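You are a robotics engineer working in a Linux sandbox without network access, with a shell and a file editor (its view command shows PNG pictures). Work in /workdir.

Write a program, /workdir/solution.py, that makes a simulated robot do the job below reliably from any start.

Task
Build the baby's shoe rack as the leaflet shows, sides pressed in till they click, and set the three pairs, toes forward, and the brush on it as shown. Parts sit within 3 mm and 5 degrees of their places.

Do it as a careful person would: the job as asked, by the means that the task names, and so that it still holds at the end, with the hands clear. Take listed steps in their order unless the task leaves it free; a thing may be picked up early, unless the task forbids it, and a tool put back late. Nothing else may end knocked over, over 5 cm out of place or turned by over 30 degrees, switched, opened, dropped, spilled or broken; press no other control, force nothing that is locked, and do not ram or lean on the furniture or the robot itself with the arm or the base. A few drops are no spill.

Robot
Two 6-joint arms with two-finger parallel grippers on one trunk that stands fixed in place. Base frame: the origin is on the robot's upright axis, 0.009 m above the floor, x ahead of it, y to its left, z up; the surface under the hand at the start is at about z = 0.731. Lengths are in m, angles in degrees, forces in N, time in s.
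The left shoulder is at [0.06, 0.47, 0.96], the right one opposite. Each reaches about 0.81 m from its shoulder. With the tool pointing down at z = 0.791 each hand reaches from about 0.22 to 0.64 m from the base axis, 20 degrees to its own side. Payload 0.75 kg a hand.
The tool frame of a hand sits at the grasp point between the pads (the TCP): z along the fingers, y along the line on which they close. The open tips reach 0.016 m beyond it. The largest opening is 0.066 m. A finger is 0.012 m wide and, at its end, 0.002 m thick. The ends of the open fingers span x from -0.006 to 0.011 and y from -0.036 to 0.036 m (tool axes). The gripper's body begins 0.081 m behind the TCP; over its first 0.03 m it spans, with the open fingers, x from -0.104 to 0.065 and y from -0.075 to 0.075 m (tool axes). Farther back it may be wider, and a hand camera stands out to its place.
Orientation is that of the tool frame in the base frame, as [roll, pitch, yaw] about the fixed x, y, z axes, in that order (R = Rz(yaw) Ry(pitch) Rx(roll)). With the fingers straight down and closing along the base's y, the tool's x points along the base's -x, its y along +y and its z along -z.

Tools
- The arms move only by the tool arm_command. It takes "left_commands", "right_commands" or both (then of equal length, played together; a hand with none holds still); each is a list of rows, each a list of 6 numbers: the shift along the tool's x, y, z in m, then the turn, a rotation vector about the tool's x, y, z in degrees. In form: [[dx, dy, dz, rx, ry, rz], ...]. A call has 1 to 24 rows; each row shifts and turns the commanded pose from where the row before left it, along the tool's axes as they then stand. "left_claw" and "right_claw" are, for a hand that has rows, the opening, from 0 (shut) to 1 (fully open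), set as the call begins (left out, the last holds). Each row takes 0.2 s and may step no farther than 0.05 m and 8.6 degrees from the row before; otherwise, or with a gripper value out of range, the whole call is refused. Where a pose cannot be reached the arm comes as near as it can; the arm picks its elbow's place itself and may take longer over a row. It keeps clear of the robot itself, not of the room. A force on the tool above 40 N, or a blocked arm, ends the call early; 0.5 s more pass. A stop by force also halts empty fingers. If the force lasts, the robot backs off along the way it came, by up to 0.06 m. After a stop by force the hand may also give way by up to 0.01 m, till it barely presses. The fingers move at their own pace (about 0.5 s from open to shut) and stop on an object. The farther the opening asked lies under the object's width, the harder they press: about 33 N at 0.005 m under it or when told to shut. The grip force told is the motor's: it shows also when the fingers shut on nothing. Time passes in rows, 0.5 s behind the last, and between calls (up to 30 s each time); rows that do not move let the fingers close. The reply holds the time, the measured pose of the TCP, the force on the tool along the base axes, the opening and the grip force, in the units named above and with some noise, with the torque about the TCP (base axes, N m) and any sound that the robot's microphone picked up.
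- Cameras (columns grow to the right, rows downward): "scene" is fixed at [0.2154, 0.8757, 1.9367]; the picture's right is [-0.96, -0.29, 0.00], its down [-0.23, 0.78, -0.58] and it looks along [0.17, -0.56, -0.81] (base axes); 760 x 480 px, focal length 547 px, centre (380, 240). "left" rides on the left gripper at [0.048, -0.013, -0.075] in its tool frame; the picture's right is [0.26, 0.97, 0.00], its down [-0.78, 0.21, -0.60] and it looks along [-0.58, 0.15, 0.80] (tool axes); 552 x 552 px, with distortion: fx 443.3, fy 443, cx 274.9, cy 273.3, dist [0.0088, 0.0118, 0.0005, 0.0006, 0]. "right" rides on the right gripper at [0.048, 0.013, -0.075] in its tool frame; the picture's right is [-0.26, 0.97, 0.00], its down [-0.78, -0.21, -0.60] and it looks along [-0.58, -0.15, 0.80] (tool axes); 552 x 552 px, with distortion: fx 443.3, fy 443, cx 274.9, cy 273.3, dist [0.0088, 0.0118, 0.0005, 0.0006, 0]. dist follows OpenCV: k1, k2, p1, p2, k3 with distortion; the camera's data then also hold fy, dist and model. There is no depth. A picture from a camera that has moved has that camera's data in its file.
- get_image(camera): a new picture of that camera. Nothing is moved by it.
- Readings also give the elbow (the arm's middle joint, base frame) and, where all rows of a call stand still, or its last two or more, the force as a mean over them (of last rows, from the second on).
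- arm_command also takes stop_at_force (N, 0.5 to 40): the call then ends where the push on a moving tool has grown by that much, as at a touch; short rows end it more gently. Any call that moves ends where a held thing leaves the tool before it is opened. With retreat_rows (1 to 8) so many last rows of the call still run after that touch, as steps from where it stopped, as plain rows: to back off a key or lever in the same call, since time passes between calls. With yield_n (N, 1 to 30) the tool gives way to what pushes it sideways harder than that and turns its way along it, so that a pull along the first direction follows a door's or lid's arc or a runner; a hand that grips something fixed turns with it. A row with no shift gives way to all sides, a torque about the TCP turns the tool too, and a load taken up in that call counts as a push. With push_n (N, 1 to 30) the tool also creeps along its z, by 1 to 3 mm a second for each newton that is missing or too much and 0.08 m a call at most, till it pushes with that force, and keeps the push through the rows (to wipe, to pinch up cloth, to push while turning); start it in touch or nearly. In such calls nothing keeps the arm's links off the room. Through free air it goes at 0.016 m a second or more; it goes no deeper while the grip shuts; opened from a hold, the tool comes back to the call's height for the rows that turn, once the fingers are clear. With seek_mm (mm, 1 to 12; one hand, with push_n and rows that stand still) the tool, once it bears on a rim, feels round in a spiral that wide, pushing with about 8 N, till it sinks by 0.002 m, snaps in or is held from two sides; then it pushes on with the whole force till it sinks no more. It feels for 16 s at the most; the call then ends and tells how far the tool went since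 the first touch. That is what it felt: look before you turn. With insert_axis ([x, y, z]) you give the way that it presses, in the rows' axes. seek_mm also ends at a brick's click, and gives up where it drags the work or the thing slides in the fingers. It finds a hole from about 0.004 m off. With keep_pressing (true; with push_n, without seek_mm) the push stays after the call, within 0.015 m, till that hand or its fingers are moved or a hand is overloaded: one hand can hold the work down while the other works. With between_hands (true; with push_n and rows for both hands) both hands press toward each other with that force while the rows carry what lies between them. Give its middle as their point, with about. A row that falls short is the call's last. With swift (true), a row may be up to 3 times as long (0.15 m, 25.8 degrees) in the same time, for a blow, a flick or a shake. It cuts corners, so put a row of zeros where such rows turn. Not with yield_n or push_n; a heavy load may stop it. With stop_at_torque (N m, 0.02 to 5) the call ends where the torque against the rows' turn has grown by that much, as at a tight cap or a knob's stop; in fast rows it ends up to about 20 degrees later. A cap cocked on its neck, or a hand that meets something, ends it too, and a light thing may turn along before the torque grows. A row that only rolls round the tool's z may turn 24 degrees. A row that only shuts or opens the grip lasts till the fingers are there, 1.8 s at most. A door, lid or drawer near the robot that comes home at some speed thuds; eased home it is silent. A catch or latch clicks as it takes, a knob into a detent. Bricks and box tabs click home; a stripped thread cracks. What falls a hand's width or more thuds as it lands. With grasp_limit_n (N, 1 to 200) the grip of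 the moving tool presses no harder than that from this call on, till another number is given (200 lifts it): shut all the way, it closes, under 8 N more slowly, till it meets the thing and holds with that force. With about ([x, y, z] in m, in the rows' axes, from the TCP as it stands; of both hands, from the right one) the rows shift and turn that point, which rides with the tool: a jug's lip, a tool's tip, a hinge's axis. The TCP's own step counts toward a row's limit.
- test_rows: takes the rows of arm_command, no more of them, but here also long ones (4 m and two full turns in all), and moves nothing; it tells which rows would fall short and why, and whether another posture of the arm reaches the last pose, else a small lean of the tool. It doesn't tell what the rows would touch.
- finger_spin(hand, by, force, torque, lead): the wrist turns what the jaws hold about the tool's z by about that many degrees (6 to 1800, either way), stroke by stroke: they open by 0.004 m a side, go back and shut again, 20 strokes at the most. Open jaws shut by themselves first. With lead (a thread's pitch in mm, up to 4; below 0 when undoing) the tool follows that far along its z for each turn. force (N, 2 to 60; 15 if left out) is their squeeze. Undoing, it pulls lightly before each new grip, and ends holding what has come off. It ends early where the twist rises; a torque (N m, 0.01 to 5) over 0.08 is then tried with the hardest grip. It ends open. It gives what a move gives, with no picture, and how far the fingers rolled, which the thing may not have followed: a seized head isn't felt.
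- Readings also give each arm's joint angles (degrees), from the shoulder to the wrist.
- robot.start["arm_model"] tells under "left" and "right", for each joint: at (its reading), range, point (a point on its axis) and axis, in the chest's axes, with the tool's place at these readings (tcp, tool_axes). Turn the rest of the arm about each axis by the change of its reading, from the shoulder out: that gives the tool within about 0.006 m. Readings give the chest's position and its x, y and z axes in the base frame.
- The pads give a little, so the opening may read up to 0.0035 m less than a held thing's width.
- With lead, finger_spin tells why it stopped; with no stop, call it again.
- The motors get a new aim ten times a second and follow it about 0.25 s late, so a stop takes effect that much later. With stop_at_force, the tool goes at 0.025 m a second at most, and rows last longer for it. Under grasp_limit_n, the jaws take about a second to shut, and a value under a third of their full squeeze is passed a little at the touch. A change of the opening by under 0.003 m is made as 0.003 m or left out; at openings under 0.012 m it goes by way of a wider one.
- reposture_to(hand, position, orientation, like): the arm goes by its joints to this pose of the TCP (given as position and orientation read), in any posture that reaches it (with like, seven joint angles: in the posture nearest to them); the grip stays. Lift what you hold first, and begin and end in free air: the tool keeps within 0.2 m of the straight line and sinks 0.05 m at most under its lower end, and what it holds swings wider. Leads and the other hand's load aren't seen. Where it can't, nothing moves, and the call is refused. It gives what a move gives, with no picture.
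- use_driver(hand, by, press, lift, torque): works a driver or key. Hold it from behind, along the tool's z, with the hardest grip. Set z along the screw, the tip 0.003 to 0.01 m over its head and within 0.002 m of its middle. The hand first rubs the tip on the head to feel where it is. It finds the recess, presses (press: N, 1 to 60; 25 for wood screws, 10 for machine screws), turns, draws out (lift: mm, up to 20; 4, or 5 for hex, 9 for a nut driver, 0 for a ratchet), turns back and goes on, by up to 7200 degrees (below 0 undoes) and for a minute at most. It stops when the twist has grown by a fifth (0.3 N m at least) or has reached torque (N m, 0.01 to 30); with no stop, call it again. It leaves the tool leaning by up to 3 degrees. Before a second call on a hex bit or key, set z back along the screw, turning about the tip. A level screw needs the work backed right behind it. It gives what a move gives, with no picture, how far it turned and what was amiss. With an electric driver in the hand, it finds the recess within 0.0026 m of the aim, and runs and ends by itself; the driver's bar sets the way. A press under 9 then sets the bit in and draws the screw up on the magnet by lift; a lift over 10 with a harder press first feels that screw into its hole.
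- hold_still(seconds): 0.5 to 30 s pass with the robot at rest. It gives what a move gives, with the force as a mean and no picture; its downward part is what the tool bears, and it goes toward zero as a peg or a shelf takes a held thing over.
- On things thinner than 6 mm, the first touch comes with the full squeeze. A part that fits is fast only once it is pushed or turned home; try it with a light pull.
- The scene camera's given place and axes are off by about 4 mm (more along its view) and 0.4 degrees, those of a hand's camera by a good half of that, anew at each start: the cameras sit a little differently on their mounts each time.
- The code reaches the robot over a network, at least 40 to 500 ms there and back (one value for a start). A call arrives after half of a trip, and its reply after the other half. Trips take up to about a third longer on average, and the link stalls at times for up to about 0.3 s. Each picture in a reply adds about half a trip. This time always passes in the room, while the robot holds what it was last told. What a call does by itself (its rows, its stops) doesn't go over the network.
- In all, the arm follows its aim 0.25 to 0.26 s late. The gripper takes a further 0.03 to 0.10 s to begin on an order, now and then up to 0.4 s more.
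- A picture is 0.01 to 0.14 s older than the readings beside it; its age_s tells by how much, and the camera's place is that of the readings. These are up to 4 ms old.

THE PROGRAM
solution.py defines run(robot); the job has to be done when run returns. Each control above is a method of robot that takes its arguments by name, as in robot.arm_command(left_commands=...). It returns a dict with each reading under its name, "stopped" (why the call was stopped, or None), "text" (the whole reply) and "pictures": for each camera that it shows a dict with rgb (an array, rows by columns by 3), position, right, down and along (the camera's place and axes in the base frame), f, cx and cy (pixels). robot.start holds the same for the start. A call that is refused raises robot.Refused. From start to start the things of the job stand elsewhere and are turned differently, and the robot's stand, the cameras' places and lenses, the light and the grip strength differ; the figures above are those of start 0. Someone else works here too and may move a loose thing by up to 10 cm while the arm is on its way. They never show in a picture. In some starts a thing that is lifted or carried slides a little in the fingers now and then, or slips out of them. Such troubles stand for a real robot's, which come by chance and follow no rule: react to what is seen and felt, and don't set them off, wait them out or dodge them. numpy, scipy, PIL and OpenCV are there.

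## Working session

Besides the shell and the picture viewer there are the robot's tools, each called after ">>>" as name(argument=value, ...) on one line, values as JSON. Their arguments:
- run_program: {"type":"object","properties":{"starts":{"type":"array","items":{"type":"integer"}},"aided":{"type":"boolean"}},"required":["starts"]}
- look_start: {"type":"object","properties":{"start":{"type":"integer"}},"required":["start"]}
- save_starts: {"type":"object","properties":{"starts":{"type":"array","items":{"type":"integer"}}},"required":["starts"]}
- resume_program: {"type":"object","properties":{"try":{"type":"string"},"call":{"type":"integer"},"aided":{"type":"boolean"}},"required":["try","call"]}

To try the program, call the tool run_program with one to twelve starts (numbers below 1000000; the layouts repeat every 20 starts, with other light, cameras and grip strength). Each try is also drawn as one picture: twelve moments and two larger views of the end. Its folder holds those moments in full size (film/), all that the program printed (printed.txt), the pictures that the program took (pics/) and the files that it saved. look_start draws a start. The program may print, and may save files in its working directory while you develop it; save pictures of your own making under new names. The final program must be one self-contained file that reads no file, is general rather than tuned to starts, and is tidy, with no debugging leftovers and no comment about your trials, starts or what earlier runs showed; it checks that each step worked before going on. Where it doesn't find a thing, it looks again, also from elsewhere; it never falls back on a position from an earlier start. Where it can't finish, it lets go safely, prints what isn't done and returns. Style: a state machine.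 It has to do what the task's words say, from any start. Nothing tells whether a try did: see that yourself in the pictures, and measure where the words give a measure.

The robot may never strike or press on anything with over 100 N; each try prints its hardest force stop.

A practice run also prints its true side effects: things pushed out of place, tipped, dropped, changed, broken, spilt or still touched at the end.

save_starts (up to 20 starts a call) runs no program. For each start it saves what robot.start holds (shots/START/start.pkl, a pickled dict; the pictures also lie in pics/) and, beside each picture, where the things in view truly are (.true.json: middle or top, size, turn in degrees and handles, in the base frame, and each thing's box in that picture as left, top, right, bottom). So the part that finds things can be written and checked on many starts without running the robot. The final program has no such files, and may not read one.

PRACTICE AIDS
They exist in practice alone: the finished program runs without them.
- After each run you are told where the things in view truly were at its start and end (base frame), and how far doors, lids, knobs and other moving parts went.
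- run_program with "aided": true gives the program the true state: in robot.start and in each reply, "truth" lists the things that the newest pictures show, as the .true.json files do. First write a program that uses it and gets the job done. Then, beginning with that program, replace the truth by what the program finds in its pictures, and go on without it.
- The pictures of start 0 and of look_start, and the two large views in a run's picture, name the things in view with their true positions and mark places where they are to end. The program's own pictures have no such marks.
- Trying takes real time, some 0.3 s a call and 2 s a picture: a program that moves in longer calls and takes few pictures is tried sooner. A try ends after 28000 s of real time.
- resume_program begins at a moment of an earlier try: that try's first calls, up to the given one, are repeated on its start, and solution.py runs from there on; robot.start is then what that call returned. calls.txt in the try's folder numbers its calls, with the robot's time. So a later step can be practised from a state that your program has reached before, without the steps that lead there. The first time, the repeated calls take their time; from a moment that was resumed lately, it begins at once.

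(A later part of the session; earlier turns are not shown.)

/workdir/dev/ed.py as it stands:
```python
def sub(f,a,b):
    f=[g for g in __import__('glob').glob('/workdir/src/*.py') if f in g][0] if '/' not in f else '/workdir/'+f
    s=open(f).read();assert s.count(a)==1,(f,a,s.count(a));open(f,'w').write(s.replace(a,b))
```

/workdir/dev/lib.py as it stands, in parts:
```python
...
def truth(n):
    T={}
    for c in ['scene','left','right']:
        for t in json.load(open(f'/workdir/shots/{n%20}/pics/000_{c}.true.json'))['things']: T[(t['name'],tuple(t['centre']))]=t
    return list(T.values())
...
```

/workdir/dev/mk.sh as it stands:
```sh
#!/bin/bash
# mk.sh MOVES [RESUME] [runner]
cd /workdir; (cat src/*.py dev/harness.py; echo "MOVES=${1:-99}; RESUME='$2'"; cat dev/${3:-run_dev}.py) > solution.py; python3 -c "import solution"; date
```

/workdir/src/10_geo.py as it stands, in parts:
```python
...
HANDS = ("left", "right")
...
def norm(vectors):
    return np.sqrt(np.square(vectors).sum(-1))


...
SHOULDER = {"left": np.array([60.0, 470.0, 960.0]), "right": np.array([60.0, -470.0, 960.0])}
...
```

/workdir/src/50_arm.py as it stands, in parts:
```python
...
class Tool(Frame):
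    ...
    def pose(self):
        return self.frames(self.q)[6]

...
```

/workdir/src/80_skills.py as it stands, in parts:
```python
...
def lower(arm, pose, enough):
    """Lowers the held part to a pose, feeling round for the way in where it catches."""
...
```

View /workdir/start0/pics/000_scene.png

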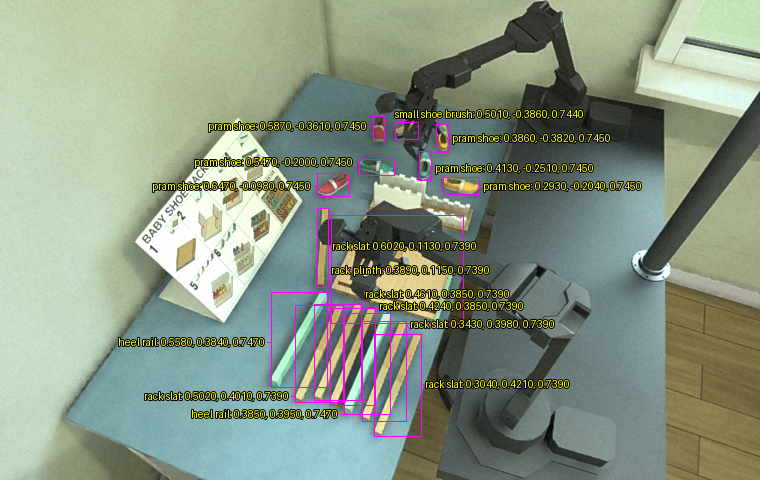

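```bash
cd /workdir/dev; python3 - <<'E'
from ed import sub
sub('60_room','self.clicks += "click" in reply["text"].lower()','self.clicks += any(sound in str(reply.get("heard")) for sound in ("snap", "click"))')
sub('80_skills','''    force, q = 10, arm.tool.q
''','''    force, q, level = 10, arm.tool.q, arm.tool.pose[2, 3]
''')
sub('80_skills','if room.clicks > clicks or arm.force[2] > 35:','if room.clicks > clicks or arm.force[2] > 35 or arm.tool.pose[2, 3] < level - 9:')
sub('80_skills','force += min(8, 37 - arm.force[2])','force += min(5, 37 - arm.force[2])')
E
./mk.sh 99 011_start6/job0101.pkl
```

```text
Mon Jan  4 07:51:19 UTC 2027
```

>>> resume_program(try="011_start6", call=101)

```text
start 6: the program ran to its end; ended at 559 s after 132 calls; force stops 0; side effects: wr rail6 is still touched; picture: runs/013_start6/film.png
truly, at the start (base frame, m): rack plinth middle [0.44, 0.016, 0.752], turned -81.0 degrees; rack slat middle [0.228, 0.302, 0.752], turned -85.0 degrees; rack slat middle [0.289, 0.282, 0.752], turned -86.0 degrees; rack slat middle [0.37, 0.336, 0.752], turned -82.0 degrees; heel rail middle [0.332, 0.286, 0.76], turned -83.0 degrees; rack slat middle [0.627, 0.303, 0.752], turned 88.0 degrees; rack slat middle [0.423, 0.309, 0.752], turned -91.0 degrees; rack slat middle [0.537, 0.352, 0.752], turned -88.0 degrees; heel rail middle [0.487, 0.358, 0.76], turned -83.0 degrees; pram shoe middle [0.629, -0.275, 0.758], turned 100.0 degrees; pram shoe middle [0.675, -0.382, 0.758], turned 106.0 degrees; pram shoe middle [0.35, -0.277, 0.758], turned 93.0 degrees; pram shoe middle [0.357, -0.355, 0.758], turned -96.0 degrees; pram shoe middle [0.524, -0.47, 0.758], turned 93.0 degrees; pram shoe middle [0.478, -0.297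, 0.758], turned -22.0 degrees; small shoe brush middle [0.663, -0.162, 0.757], turned -51.0 degrees
truly, at the end (base frame, m): rack plinth middle [0.44, 0.016, 0.752], turned -82.0 degrees; rack slat middle [0.228, 0.302, 0.752], turned -85.0 degrees; rack slat middle [0.289, 0.282, 0.752], turned -86.0 degrees; rack slat middle [0.331, -0.001, 0.781], turned 98.0 degrees; heel rail middle [0.332, 0.286, 0.76], turned -83.0 degrees; rack slat middle [0.627, 0.303, 0.752], turned 88.0 degrees; rack slat middle [0.423, 0.309, 0.752], turned -91.0 degrees; rack slat middle [0.359, 0.002, 0.813], turned 98.0 degrees; heel rail middle [0.487, 0.358, 0.76], turned -83.0 degrees; pram shoe middle [0.629, -0.275, 0.758], turned 100.0 degrees; pram shoe middle [0.675, -0.382, 0.758], turned 106.0 degrees; pram shoe middle [0.35, -0.277, 0.758], turned 93.0 degrees; pram shoe middle [0.357, -0.355, 0.758], turned -96.0 degrees; pram shoe middle [0.524, -0.47, 0.758], turned 93.0 degrees; pram shoe middle [0.478, -0.297, 0.758], turned -22.0 degrees; small shoe brush middle [0.663, -0.162, 0.757], turned -51.0 degrees
t(room, part, 0.42, room.plinth, most=3)
  File "solution.py", line 1261, in inspect
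    fit = look_from_best(options).fits[part]
          ~~~~~~~~~~~~~~^^^^^^^^^
  File "solution.py", line 1208, in look_from_best
    raise Trouble("no place to look from")
<run_path>.Trouble: no place to look from
```

```bash
cd /workdir; cut -c1-190 runs/013_start6/notes.txt | sed -n '14,200p'
```

```text
[128] lower 0.00 2.38 h 3.99 [-0.69 0.72 3.92 0.13 -0.44 0.11] [ 0.1 -0.57 -0.01]
[129] press 10 [ 1.15 -1.05 12.3 ] [-106.06 0.92 6.52 0.13 -0.62 0.04] [ 0.37 0.73 -0.35 0.28 0.59 0.27]
[130] press 15 [-0.4 -0.68 17.32] [-106.21 0.86 6.57 0.04 -0.52 0.02] [0.37 1.28 0.3 0.42 0.21 0.28]
[131] press 20 [-0.6 -0.18 21.48] [-106.47 0.88 6.56 0.04 -0.43 0. ] [ 0.38 1.93 0.76 0.49 -0.01 0.31]
[132] EXTRA {'heard': 'snap'}
[132] press 25 [ 1.66 -3.8 25.2 ] [-104.78 0.78 5.07 0.23 -0.72 -0.05] [0.48 2.69 0.75 0.72 0.53 0.26]
[136] == check 1.81
[137]  view l pl0:1.00/19/0.9 sl5:0.97/16/0.4 sl6!:1.00/6/0.4 sl9:1.00/12/0.3 si3:0.98/32/1.3
[138]  view r pl0:1.00/38/0.2 sl9!:0.95/6/0.4 br19:1.00/14/0.5 si3:0.97/48/1.3 sl5:0.97/56/0.6 sl7:1.00/24/0.3 ra11:0.97/23/0.4
[138] PLACED side [ 0.19 1.01 -0.42 0.86 -0.11 -0.02] 0.61
[138] == choose 1.91
[138] == pick 2.00 side 4 right lean 10 cost 0.11 True
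[140]  view r pl0:1.00/8/0.4 ho1:1.00/36/0.7 si4:0.97/43/0.8 sh18:0.91/45/1.6 sh16:0.82/87/1.4 sh14:0.75/40/0.9 br19:0.93/51/0.8 sh15:0.91/86/2.2
[142]  view r si4:0.94/27/1.7 ho1:1.00/22/0.3 br19:0.93/42/0.7 sh16:0.89/64/0.9 sh18:0.85/55/1.2
[146] take side hover miss [-0.14 0.33 0.1 ] at grasp [ 0.67 1.15 0.19 -0.18 0.22 -0.33] [ 0.61 -0.13 0.99]
[147] closed 9.20 [ 0.52 1.05 0.25 0.17 0.02 -0.14] [0.41 0.05 1.01]
[147] == carry 2.29
[149] == place 2.31
[152]  view l pl0:1.00/51/1.1 sh14:0.95/21/1.1 ho1:1.00/58/1.3 br19:0.75/14/1.1 sh18:0.73/86/1.2 sh16:0.73/85/0.7 sh15:1.00/11/0.6 sh17:0.80/91/1.0 si4:0.96/86/0.8
[155]  view l pl0:0.97/36/0.6 ho1:1.00/32/1.1 sh16:0.73/49/0.9 si3:0.98/16/1.1 sh18!:0.50/14/1.9 sh14:0.89/84/1.4 sh15:0.86/22/1.2 si4:0.98/99/1.3 sh17:0.63/38/0.9 sh13:0.65/34/2.4
[155] in hand True [-0.16 0.98 0.61 0.16 -0.04 -0.21] 0.39
[160]  view l pl0:0.98/45/0.6 si4:0.96/102/1.0 br19:1.00/6/1.0 sh16:0.81/47/0.7 sh14:0.77/74/1.1 si3:1.00/16/0.7 sh15:0.90/21/0.5 ho1:1.00/45/0.5 sh17:0.77/35/0.8 sh13:0.94/18/0.7
[160] over [[-0.14 -0.38 -0.51] [-0.13 -0.45 -0.14]] [ 0.35 -0.31 12.77 0.07 -0.34 0. ]
[161] lower 0.00 7.31 h 8.38 [ 0.12 -0.14 8.34 0.07 -0.23 0.06] [-0.15 -0.41 -0.21]
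[162] lower 0.00 2.88 h 5.37 [-0.02 0.08 5.26 0.18 -0.14 0.11] [ 0.63 0.17 -0.38]
[163] press 10 [ 5.2 3.49 11.13] [106.35 -0.65 6.79 0.05 -0.41 -0.02] [ 0.33 0.27 0.44 0.4 0.94 -0.14]
[164] press 15 [ 4.74 2.35 12.97] [106.74 -0.87 6.74 -0.05 -0.41 -0.02] [ 0.38 1.02 0.85 0.43 1.02 -0.05]
[165] press 20 [ 7.14 4.01 16.33] [106.69 -0.76 6.54 -0.04 -0.4 -0.12] [ 0.38 1.73 1.31 0.56 1.16 -0.16]
[166] press 25 [ 6.54 3.46 20.12] [107.22 -0.65 6.34 -0.05 -0.4 -0.12] [ 0.44 2.5 1.64 0.67 1.37 -0.11]
[167] EXTRA {'heard': 'snap'}
[167] press 30 [10.19 8.69 22.25] [105.56 -0.4 4.54 0.07 -0.21 -0.17] [ 0.35 3.09 2.01 0.74 1.93 -0.27]
[171] == check 2.89
[172]  view r pl0:1.00/18/1.6 br19:1.00/14/0.3 ho1:1.00/27/0.5 si4:0.97/28/0.9
[173]  view l pl0:1.00/51/1.1 sh14:0.85/80/1.0 si3:1.00/16/1.3 sh18:0.71/24/2.9 ho1:1.00/70/0.6 sh16:0.70/50/1.2 sh15:0.91/22/1.1 sh17:0.79/39/1.2 si4:0.96/111/2.2 sh13:0.85/68/1.0
[173] PLACED side [ 0.37 -0.32 0.15 0.3 -0.35 -0.04] 0.54
[173] == choose 3.01
[173] == pick 3.47 slat 6 left lean 0 cost 0.00 True
[175]  view l pl0:0.99/22/1.0 sl6:1.00/25/1.8 si3:0.98/16/0.9 sl9:1.00/34/1.9 sl7:0.98/11/0.6 ra11:1.00/21/0.8 sl10:1.00/12/0.9 ra12:0.93/31/0.4
[177]  view l sl9:1.00/6/0.5 sl6:1.00/21/0.4 ra12:0.99/31/2.0 sl10:0.97/15/1.4
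[185] take slat hover miss [ 1.36 0.54 -0.28] at grasp [-1.02 1.26 0.86 -0.35 -0.09 0.28] [-0.24 0.38 0.59]
[186] closed 15.20 [-0.5 0.83 1.03 -0.15 -0.08 0.19] [0.03 0.31 1.22]
[186] == carry 3.74
[189] == place 3.95
[193]  view r pl0:0.91/56/1.1 ho1:1.00/34/2.0 si3:0.98/48/2.2 si4:1.00/51/3.5 ra12:0.85/33/0.7 sl10:0.87/39/0.7 sl9:1.00/13/1.1 sl8:1.00/7/0.6 sl6:0.99/25/1.1
[196]  view r pl0:0.96/56/1.0 si3:0.77/28/1.7 ra12:1.00/49/0.6 sl10:0.96/56/0.9 sl8:0.94/44/0.6 sl6:0.99/26/0.7
[196] in hand True [-0.09 -0.14 1.73 0.72 0.05 0.3 ] 0.41
[204]  view r pl0:1.00/43/1.0 sl6:0.79/26/1.4 sl10:0.96/56/0.4 si3:0.88/20/1.2 ra12:0.92/52/0.2 ra11:1.00/24/0.3 sl9:0.98/12/0.4 sl8:0.94/44/0.2
[204] over [[ 0.55 -0.37 0.18] [ 0.14 -0.46 1.41]] [ 0.58 0.45 19.93 0.36 -0.35 -0.12]
[205] lower 0.00 14.43 h 14.44 [-0.59 0.23 14.44 -0.13 -0.04 -0.11] [-1.2 0.72 0.18]
[206] lower 0.00 8.94 h 10.55 [ 0.33 0.61 10.55 -0.03 -0.14 -0.13] [ 0.02 -0.64 0.5 ]
[207] lower 0.00 5.05 h 6.42 [-0.14 0.32 6.42 -0.13 -0.04 -0.13] [-0.85 0.49 1.63]
[208] lower 0.00 0.92 h 1.81 [ 0.18 0.05 1.81 -0.14 -0.14 -0.15] [ 0.14 -0.31 0.77]
[209] lower 0.00 -1.50 h 0.51 [ 0.62 0.28 0.51 -0.14 -0.14 -0.15] [-1.02 -0.16 0.9 ]
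[212] == check 4.52
[213]  view l pl0:1.00/24/0.7 sh14:0.84/50/0.5 si4:0.93/25/1.3 ho1:1.00/32/0.5 sh18:0.88/49/2.4 sh13:0.76/62/0.8 sl6:1.00/15/0.9
[214]  view r pl0:1.00/57/0.6 sl10:0.96/56/0.4 si3:0.98/31/0.9 sl8:0.94/44/0.2 ra12:0.99/58/0.2 ra11!:0.53/12/0.2 sl9:0.98/43/0.2 sl6:1.00/25/0.8
[214] PLACED slat [ 0.08 -0.18 -0.48 1.07 0.2 -0.12] 0.64
[214] == choose 4.64
[214] == pick 5.02 slat 7 left lean 0 cost 0.00 True
[217]  view l sl5:1.00/26/0.8 ra11:1.00/13/0.4 sl7:1.00/26/0.4
[219]  view l sl7:1.00/21/2.3 ra11:0.99/37/1.2
[223] take slat hover miss [-0.16 0.13 1.25] at grasp [ 0.15 -0.46 -0.68 0.29 0.05 -0.07] [ 0.32 -0.11 0.88]
[224] closed 15.20 [ 0.34 -0.25 -0.36 0.19 0.05 -0.07] [-0.08 0.52 1.56]
[224] == carry 5.29
[227] == place 5.36
[230]  view r pl0:1.00/62/1.3 sh14:0.87/61/1.6 sh18:0.82/79/1.5 si3:0.93/64/1.6 sh13:1.00/15/1.9 si4:0.97/56/0.9 ra12:1.00/17/0.3 br19:0.83/19/1.1 sl6:1.00/37/0.9 ho1:0.97/98/0.3 ra11:0.97/1
[233]  view r pl0:0.96/73/0.4 si3:0.94/52/2.3 sl6:0.83/12/0.3 si4:0.95/37/1.1 ho1:1.00/24/0.3 sl9:1.00/41/1.4 sl5:0.98/56/0.2 ra11:0.97/61/0.4 sl7!:1.00/6/1.2
[233] Traceback (most recent call last): File "solution.py", line 1671, in run state = getattr(job, state)() File "solution.py", line 1574, in place seen = inspect(room, part, 0.42, room.pli
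```

View /workdir/runs/013_start6/film.png

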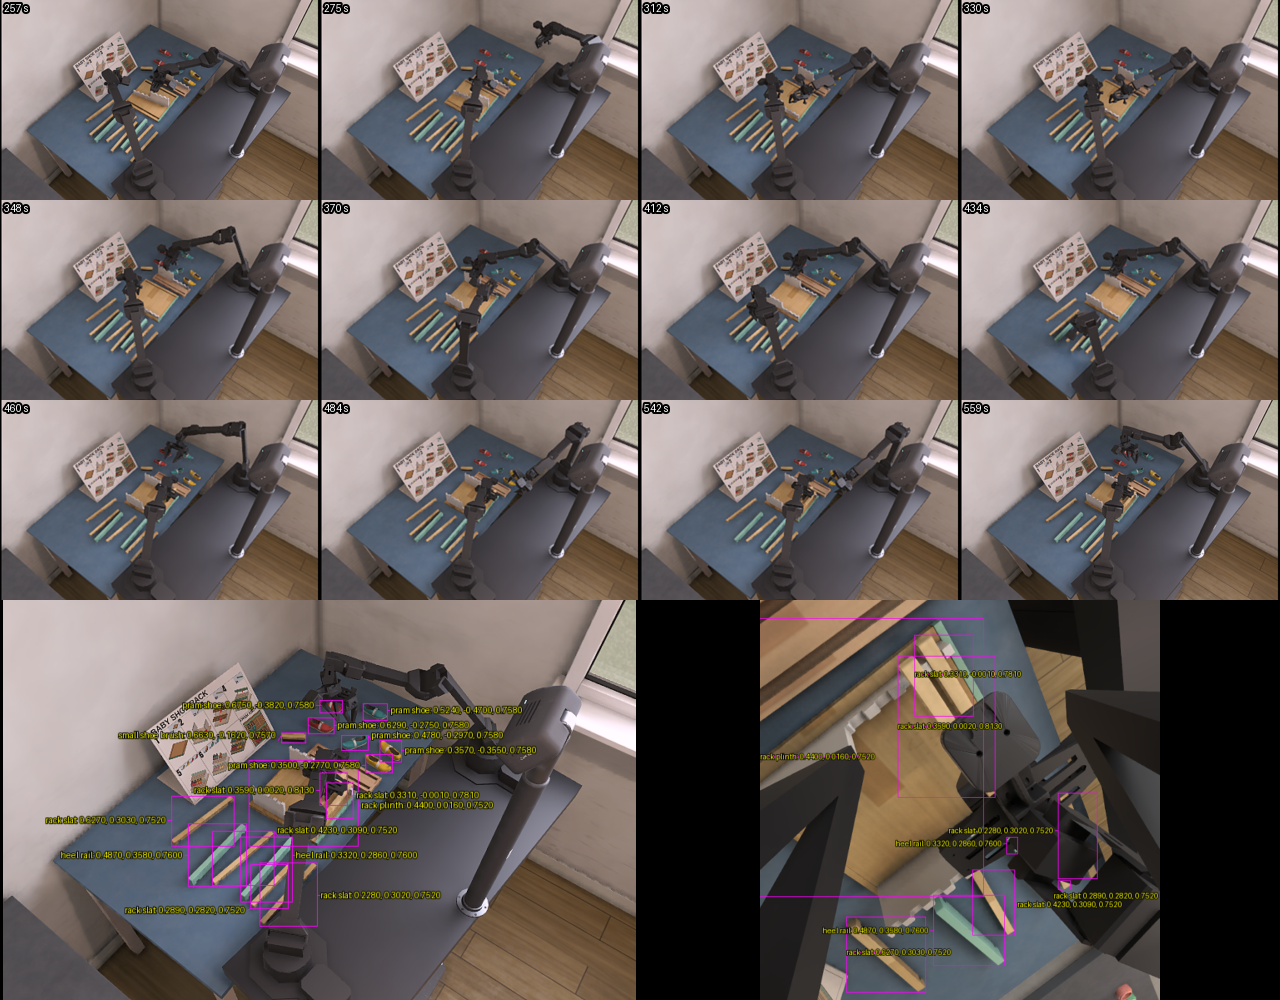

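```bash
cd /workdir/dev; cat p1.py; python3 - <<'E'
from lib import *
print(truth(0)[:2], truth(0)[-1])
for n in range(20):
    s=f'{n}: '
    T=truth(n)
    for t in T:
        c=np.array(t['centre'])*1000
        if 'plinth' in t['name']: s+=f" P({c[0]:.0f},{c[1]:.0f},{t.get('turn',t.get('yaw'))}) n={len(T)}"
    for t in T:
        c=np.array(t['centre'])*1000
        r=[norm((c-SHOULDER[h])[:2]) for h in HANDS]; h=int(np.argmin(r)); d=(c-SHOULDER[HANDS[h]])
        yaw=t.get('turn',t.get('yaw'))
        if yaw is None: continue
        ax=yaw+(0 if t['name'][-4:] in('slat','rail') else 90)
        a=(ax-np.degrees(np.arctan2(d[1],d[0]))+90)%180-90
        if (r[h]>600 or c[0]<250) and 'plinth' not in t['name']: s+=f" | {t['name'].split()[-1]}({c[0]:.0f},{c[1]:.0f}) r{r[h]:.0f} a{a:.0f}"
    print(s)
E
```

```text
from lib import *
def truth_room(n):
    st=pickle.load(open(f'/workdir/shots/{n}/start.pkl','rb'));tr=truth(n);R=Room(Record(start=st,get_image=lambda camera:st));R.base.nominal=shift(z=-tr[0]['foot_top_z'][0]*1e3)
    v=R.shoot(R.scene)
    for t in tr:
        nm=[k for k in('plinth','slat','rail','brush','shoe','side') if k in t['name']][0];c=[p for p in R.parts if p.shape.name==nm and not p.known]
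        if nm!='side' and c: c[0].settle(None,shift(*np.array(t['centre'][:2])*1e3)@turn(2,(t['yaw']+180*(nm=='shoe'))*DEG),LYING)
    R.match(v,R.plinth);R.discover_leaflet(v)
    O=Obstacles(R.solids());R.holder.settle(None,max((shift(*R.plinth.pose[:3,3]+[x,y,0])@turn(2,a*DEG) for x in range(-60,61,15) for y in range(-230,-180,10) for a in range(-104,-73,3)),key=lambda P:O.distance(apply(P,skin(HOLDER))).min()),LYING)
    for side, x in zip(R.parts[3:5], (-HOLDER_X, HOLDER_X)): side.settle(R.holder, shift(x, 0, HOLDER_FLOOR), LYING)
    R.parts=[p for p in R.parts if p.known or p is R.leaflet]
    return R
def lean(g): return round(np.degrees(np.arccos(-g.tool[2,2])))
if __name__=='__main__':
  for n in map(int,sys.argv[1:]):
    R=truth_room(n);t=time.time();s=f'{n} L{int(R.leaflet.known)}:'
    for step in STEPS:
        mid=np.mean([p.pose[:3,3] for p in R.parts if p.shape in [q.shape for q in step]],0)
        for slot in sorted(step,key=lambda q:-norm((R.plinth.pose@q.poses[0])[:3,3]-mid)):
            ps=[p for p in R.parts if p.shape is slot.shape and p.slot is None]
            for k in range(3 if ps else 0):
                m=min((plan_move(R,p,slot) for p in ps[:2]),key=lambda m:m.cost);ps=[m.part]
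                if not m.take: s+=f' FAIL({slot.shape.name},{m.part.pose[:2,3].round()})';m.part.settle(None,R.plinth.pose@slot.poses[0],LYING);m.part.slot=slot;break
                m.part.settle(None,m.leave.pose,LYING);m.part.slot=m.slot
                s+=(' ' if k==0 else '>')+f'{m.take.arm.hand[0]}{lean(m.take.grasp)}'+(f'({m.cost:.0f})' if m.cost>2 and k==0 else '')+('' if m.slot else f'z{m.leave.pose[2,3]:.0f}')
                if m.slot: break
        s+=' |'
    print(s,round(time.time()-t),flush=True)
[{'name': 'rack plinth', 'centre': [0.389, 0.115, 0.739], 'size': [0.25, 0.28, 0.016], 'yaw': -92.0, 'tilt': 0, 'foot_top_z': [0.731, 0.747], 'box': [422, -10, 558, 141]}, {'name': 'rack slat', 'centre': [0.304, 0.421, 0.739], 'size': [0.25, 0.016, 0.016], 'yaw': -96.0, 'tilt': 0, 'foot_top_z': [0.731, 0.747]}] {'name': 'small shoe brush', 'centre': [0.501, -0.386, 0.744], 'size': [0.022, 0.09, 0.026], 'yaw': 141.0, 'tilt': 0, 'foot_top_z': [0.731, 0.757]}
0:  P(389,115,-92.0) n=16 | slat(602,113) r649 a-40 | shoe(647,-98) r695 a27
1:  P(428,81,-74.0) n=16 | slat(234,356) r208 a-46 | shoe(676,-115) r711 a52 | brush(633,155) r654 a36
2:  P(405,22,-82.0) n=16 | slat(234,328) r225 a-40 | brush(629,-1) r737 a-23
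3:  P(393,5,-100.0) n=16 | slat(630,271) r604 a89 | slat(682,87) r730 a-64 | shoe(230,-368) r198 a43 | brush(670,-424) r612 a-63
4:  P(395,39,-98.0) n=16 | slat(647,273) r619 a-88 | brush(615,39) r703 a89
5:  P(371,66,-84.0) n=16 | slat(591,95) r650 a-73 | shoe(593,-106) r645 a29 | brush(628,-256) r607 a44
6:  P(440,16,-81.0) n=16 | slat(228,302) r238 a-40 | shoe(629,-275) r601 a-9 | shoe(675,-382) r621 a8 | brush(663,-162) r677 a12
7:  P(364,15,-87.0) n=16 | slat(225,313) r228 a-47 | slat(669,336) r624 a43 | brush(581,-17) r690 a-17
8:  P(401,-1,-88.0) n=16 | slat(667,206) r662 a-67 | slat(613,221) r606 a-64 | shoe(627,18) r725 a34 | shoe(744,-306) r703 a44 | shoe(608,-196) r613 a28
9:  P(444,54,-105.0) n=16 | slat(734,320) r690 a84 | slat(661,345) r614 a-87 | brush(672,-55) r739 a34
10:  P(377,75,-84.0) n=16 | slat(209,364) r183 a-48 | slat(246,356) r218 a-50 | shoe(623,-223) r615 a-44 | shoe(687,-330) r642 a-46 | shoe(640,-47) r718 a84 | brush(592,82) r658 a4
11:  P(362,17,-91.0) n=16 | slat(219,315) r222 a-45 | shoe(671,-257) r647 a-13 | brush(613,-60) r688 a64
12:  P(367,17,-90.0) n=16 | slat(212,291) r235 a-37 | slat(576,113) r627 a-49 | shoe(673,-286) r640 a-46 | brush(610,-178) r623 a-85
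13:  P(428,1,-85.0) n=16 | slat(630,239) r615 a-57 | shoe(656,-327) r613 a-82 | shoe(669,-130) r697 a-20 | brush(711,-217) r698 a82
14:  P(420,86,93.0) n=16 | slat(216,377) r182 a-55 | shoe(700,-195) r697 a-36 | brush(578,-114) r629 a-6
15:  P(369,109,-91.0) n=16 | brush(589,-26) r691 a-81
16:  P(437,19,-98.0) n=16 | brush(665,-70) r725 a10
17:  P(421,87,-92.0) n=16 | shoe(617,-242) r602 a5 | shoe(642,32) r728 a-59 | brush(670,-353) r621 a47
18:  P(464,43,-82.0) n=16 | shoe(767,-289) r730 a-78 | shoe(660,-309) r621 a34 | brush(660,64) r724 a-55
19:  P(423,33,-94.0) n=16 | slat(238,340) r220 a-56 | brush(632,-146) r657 a33
```

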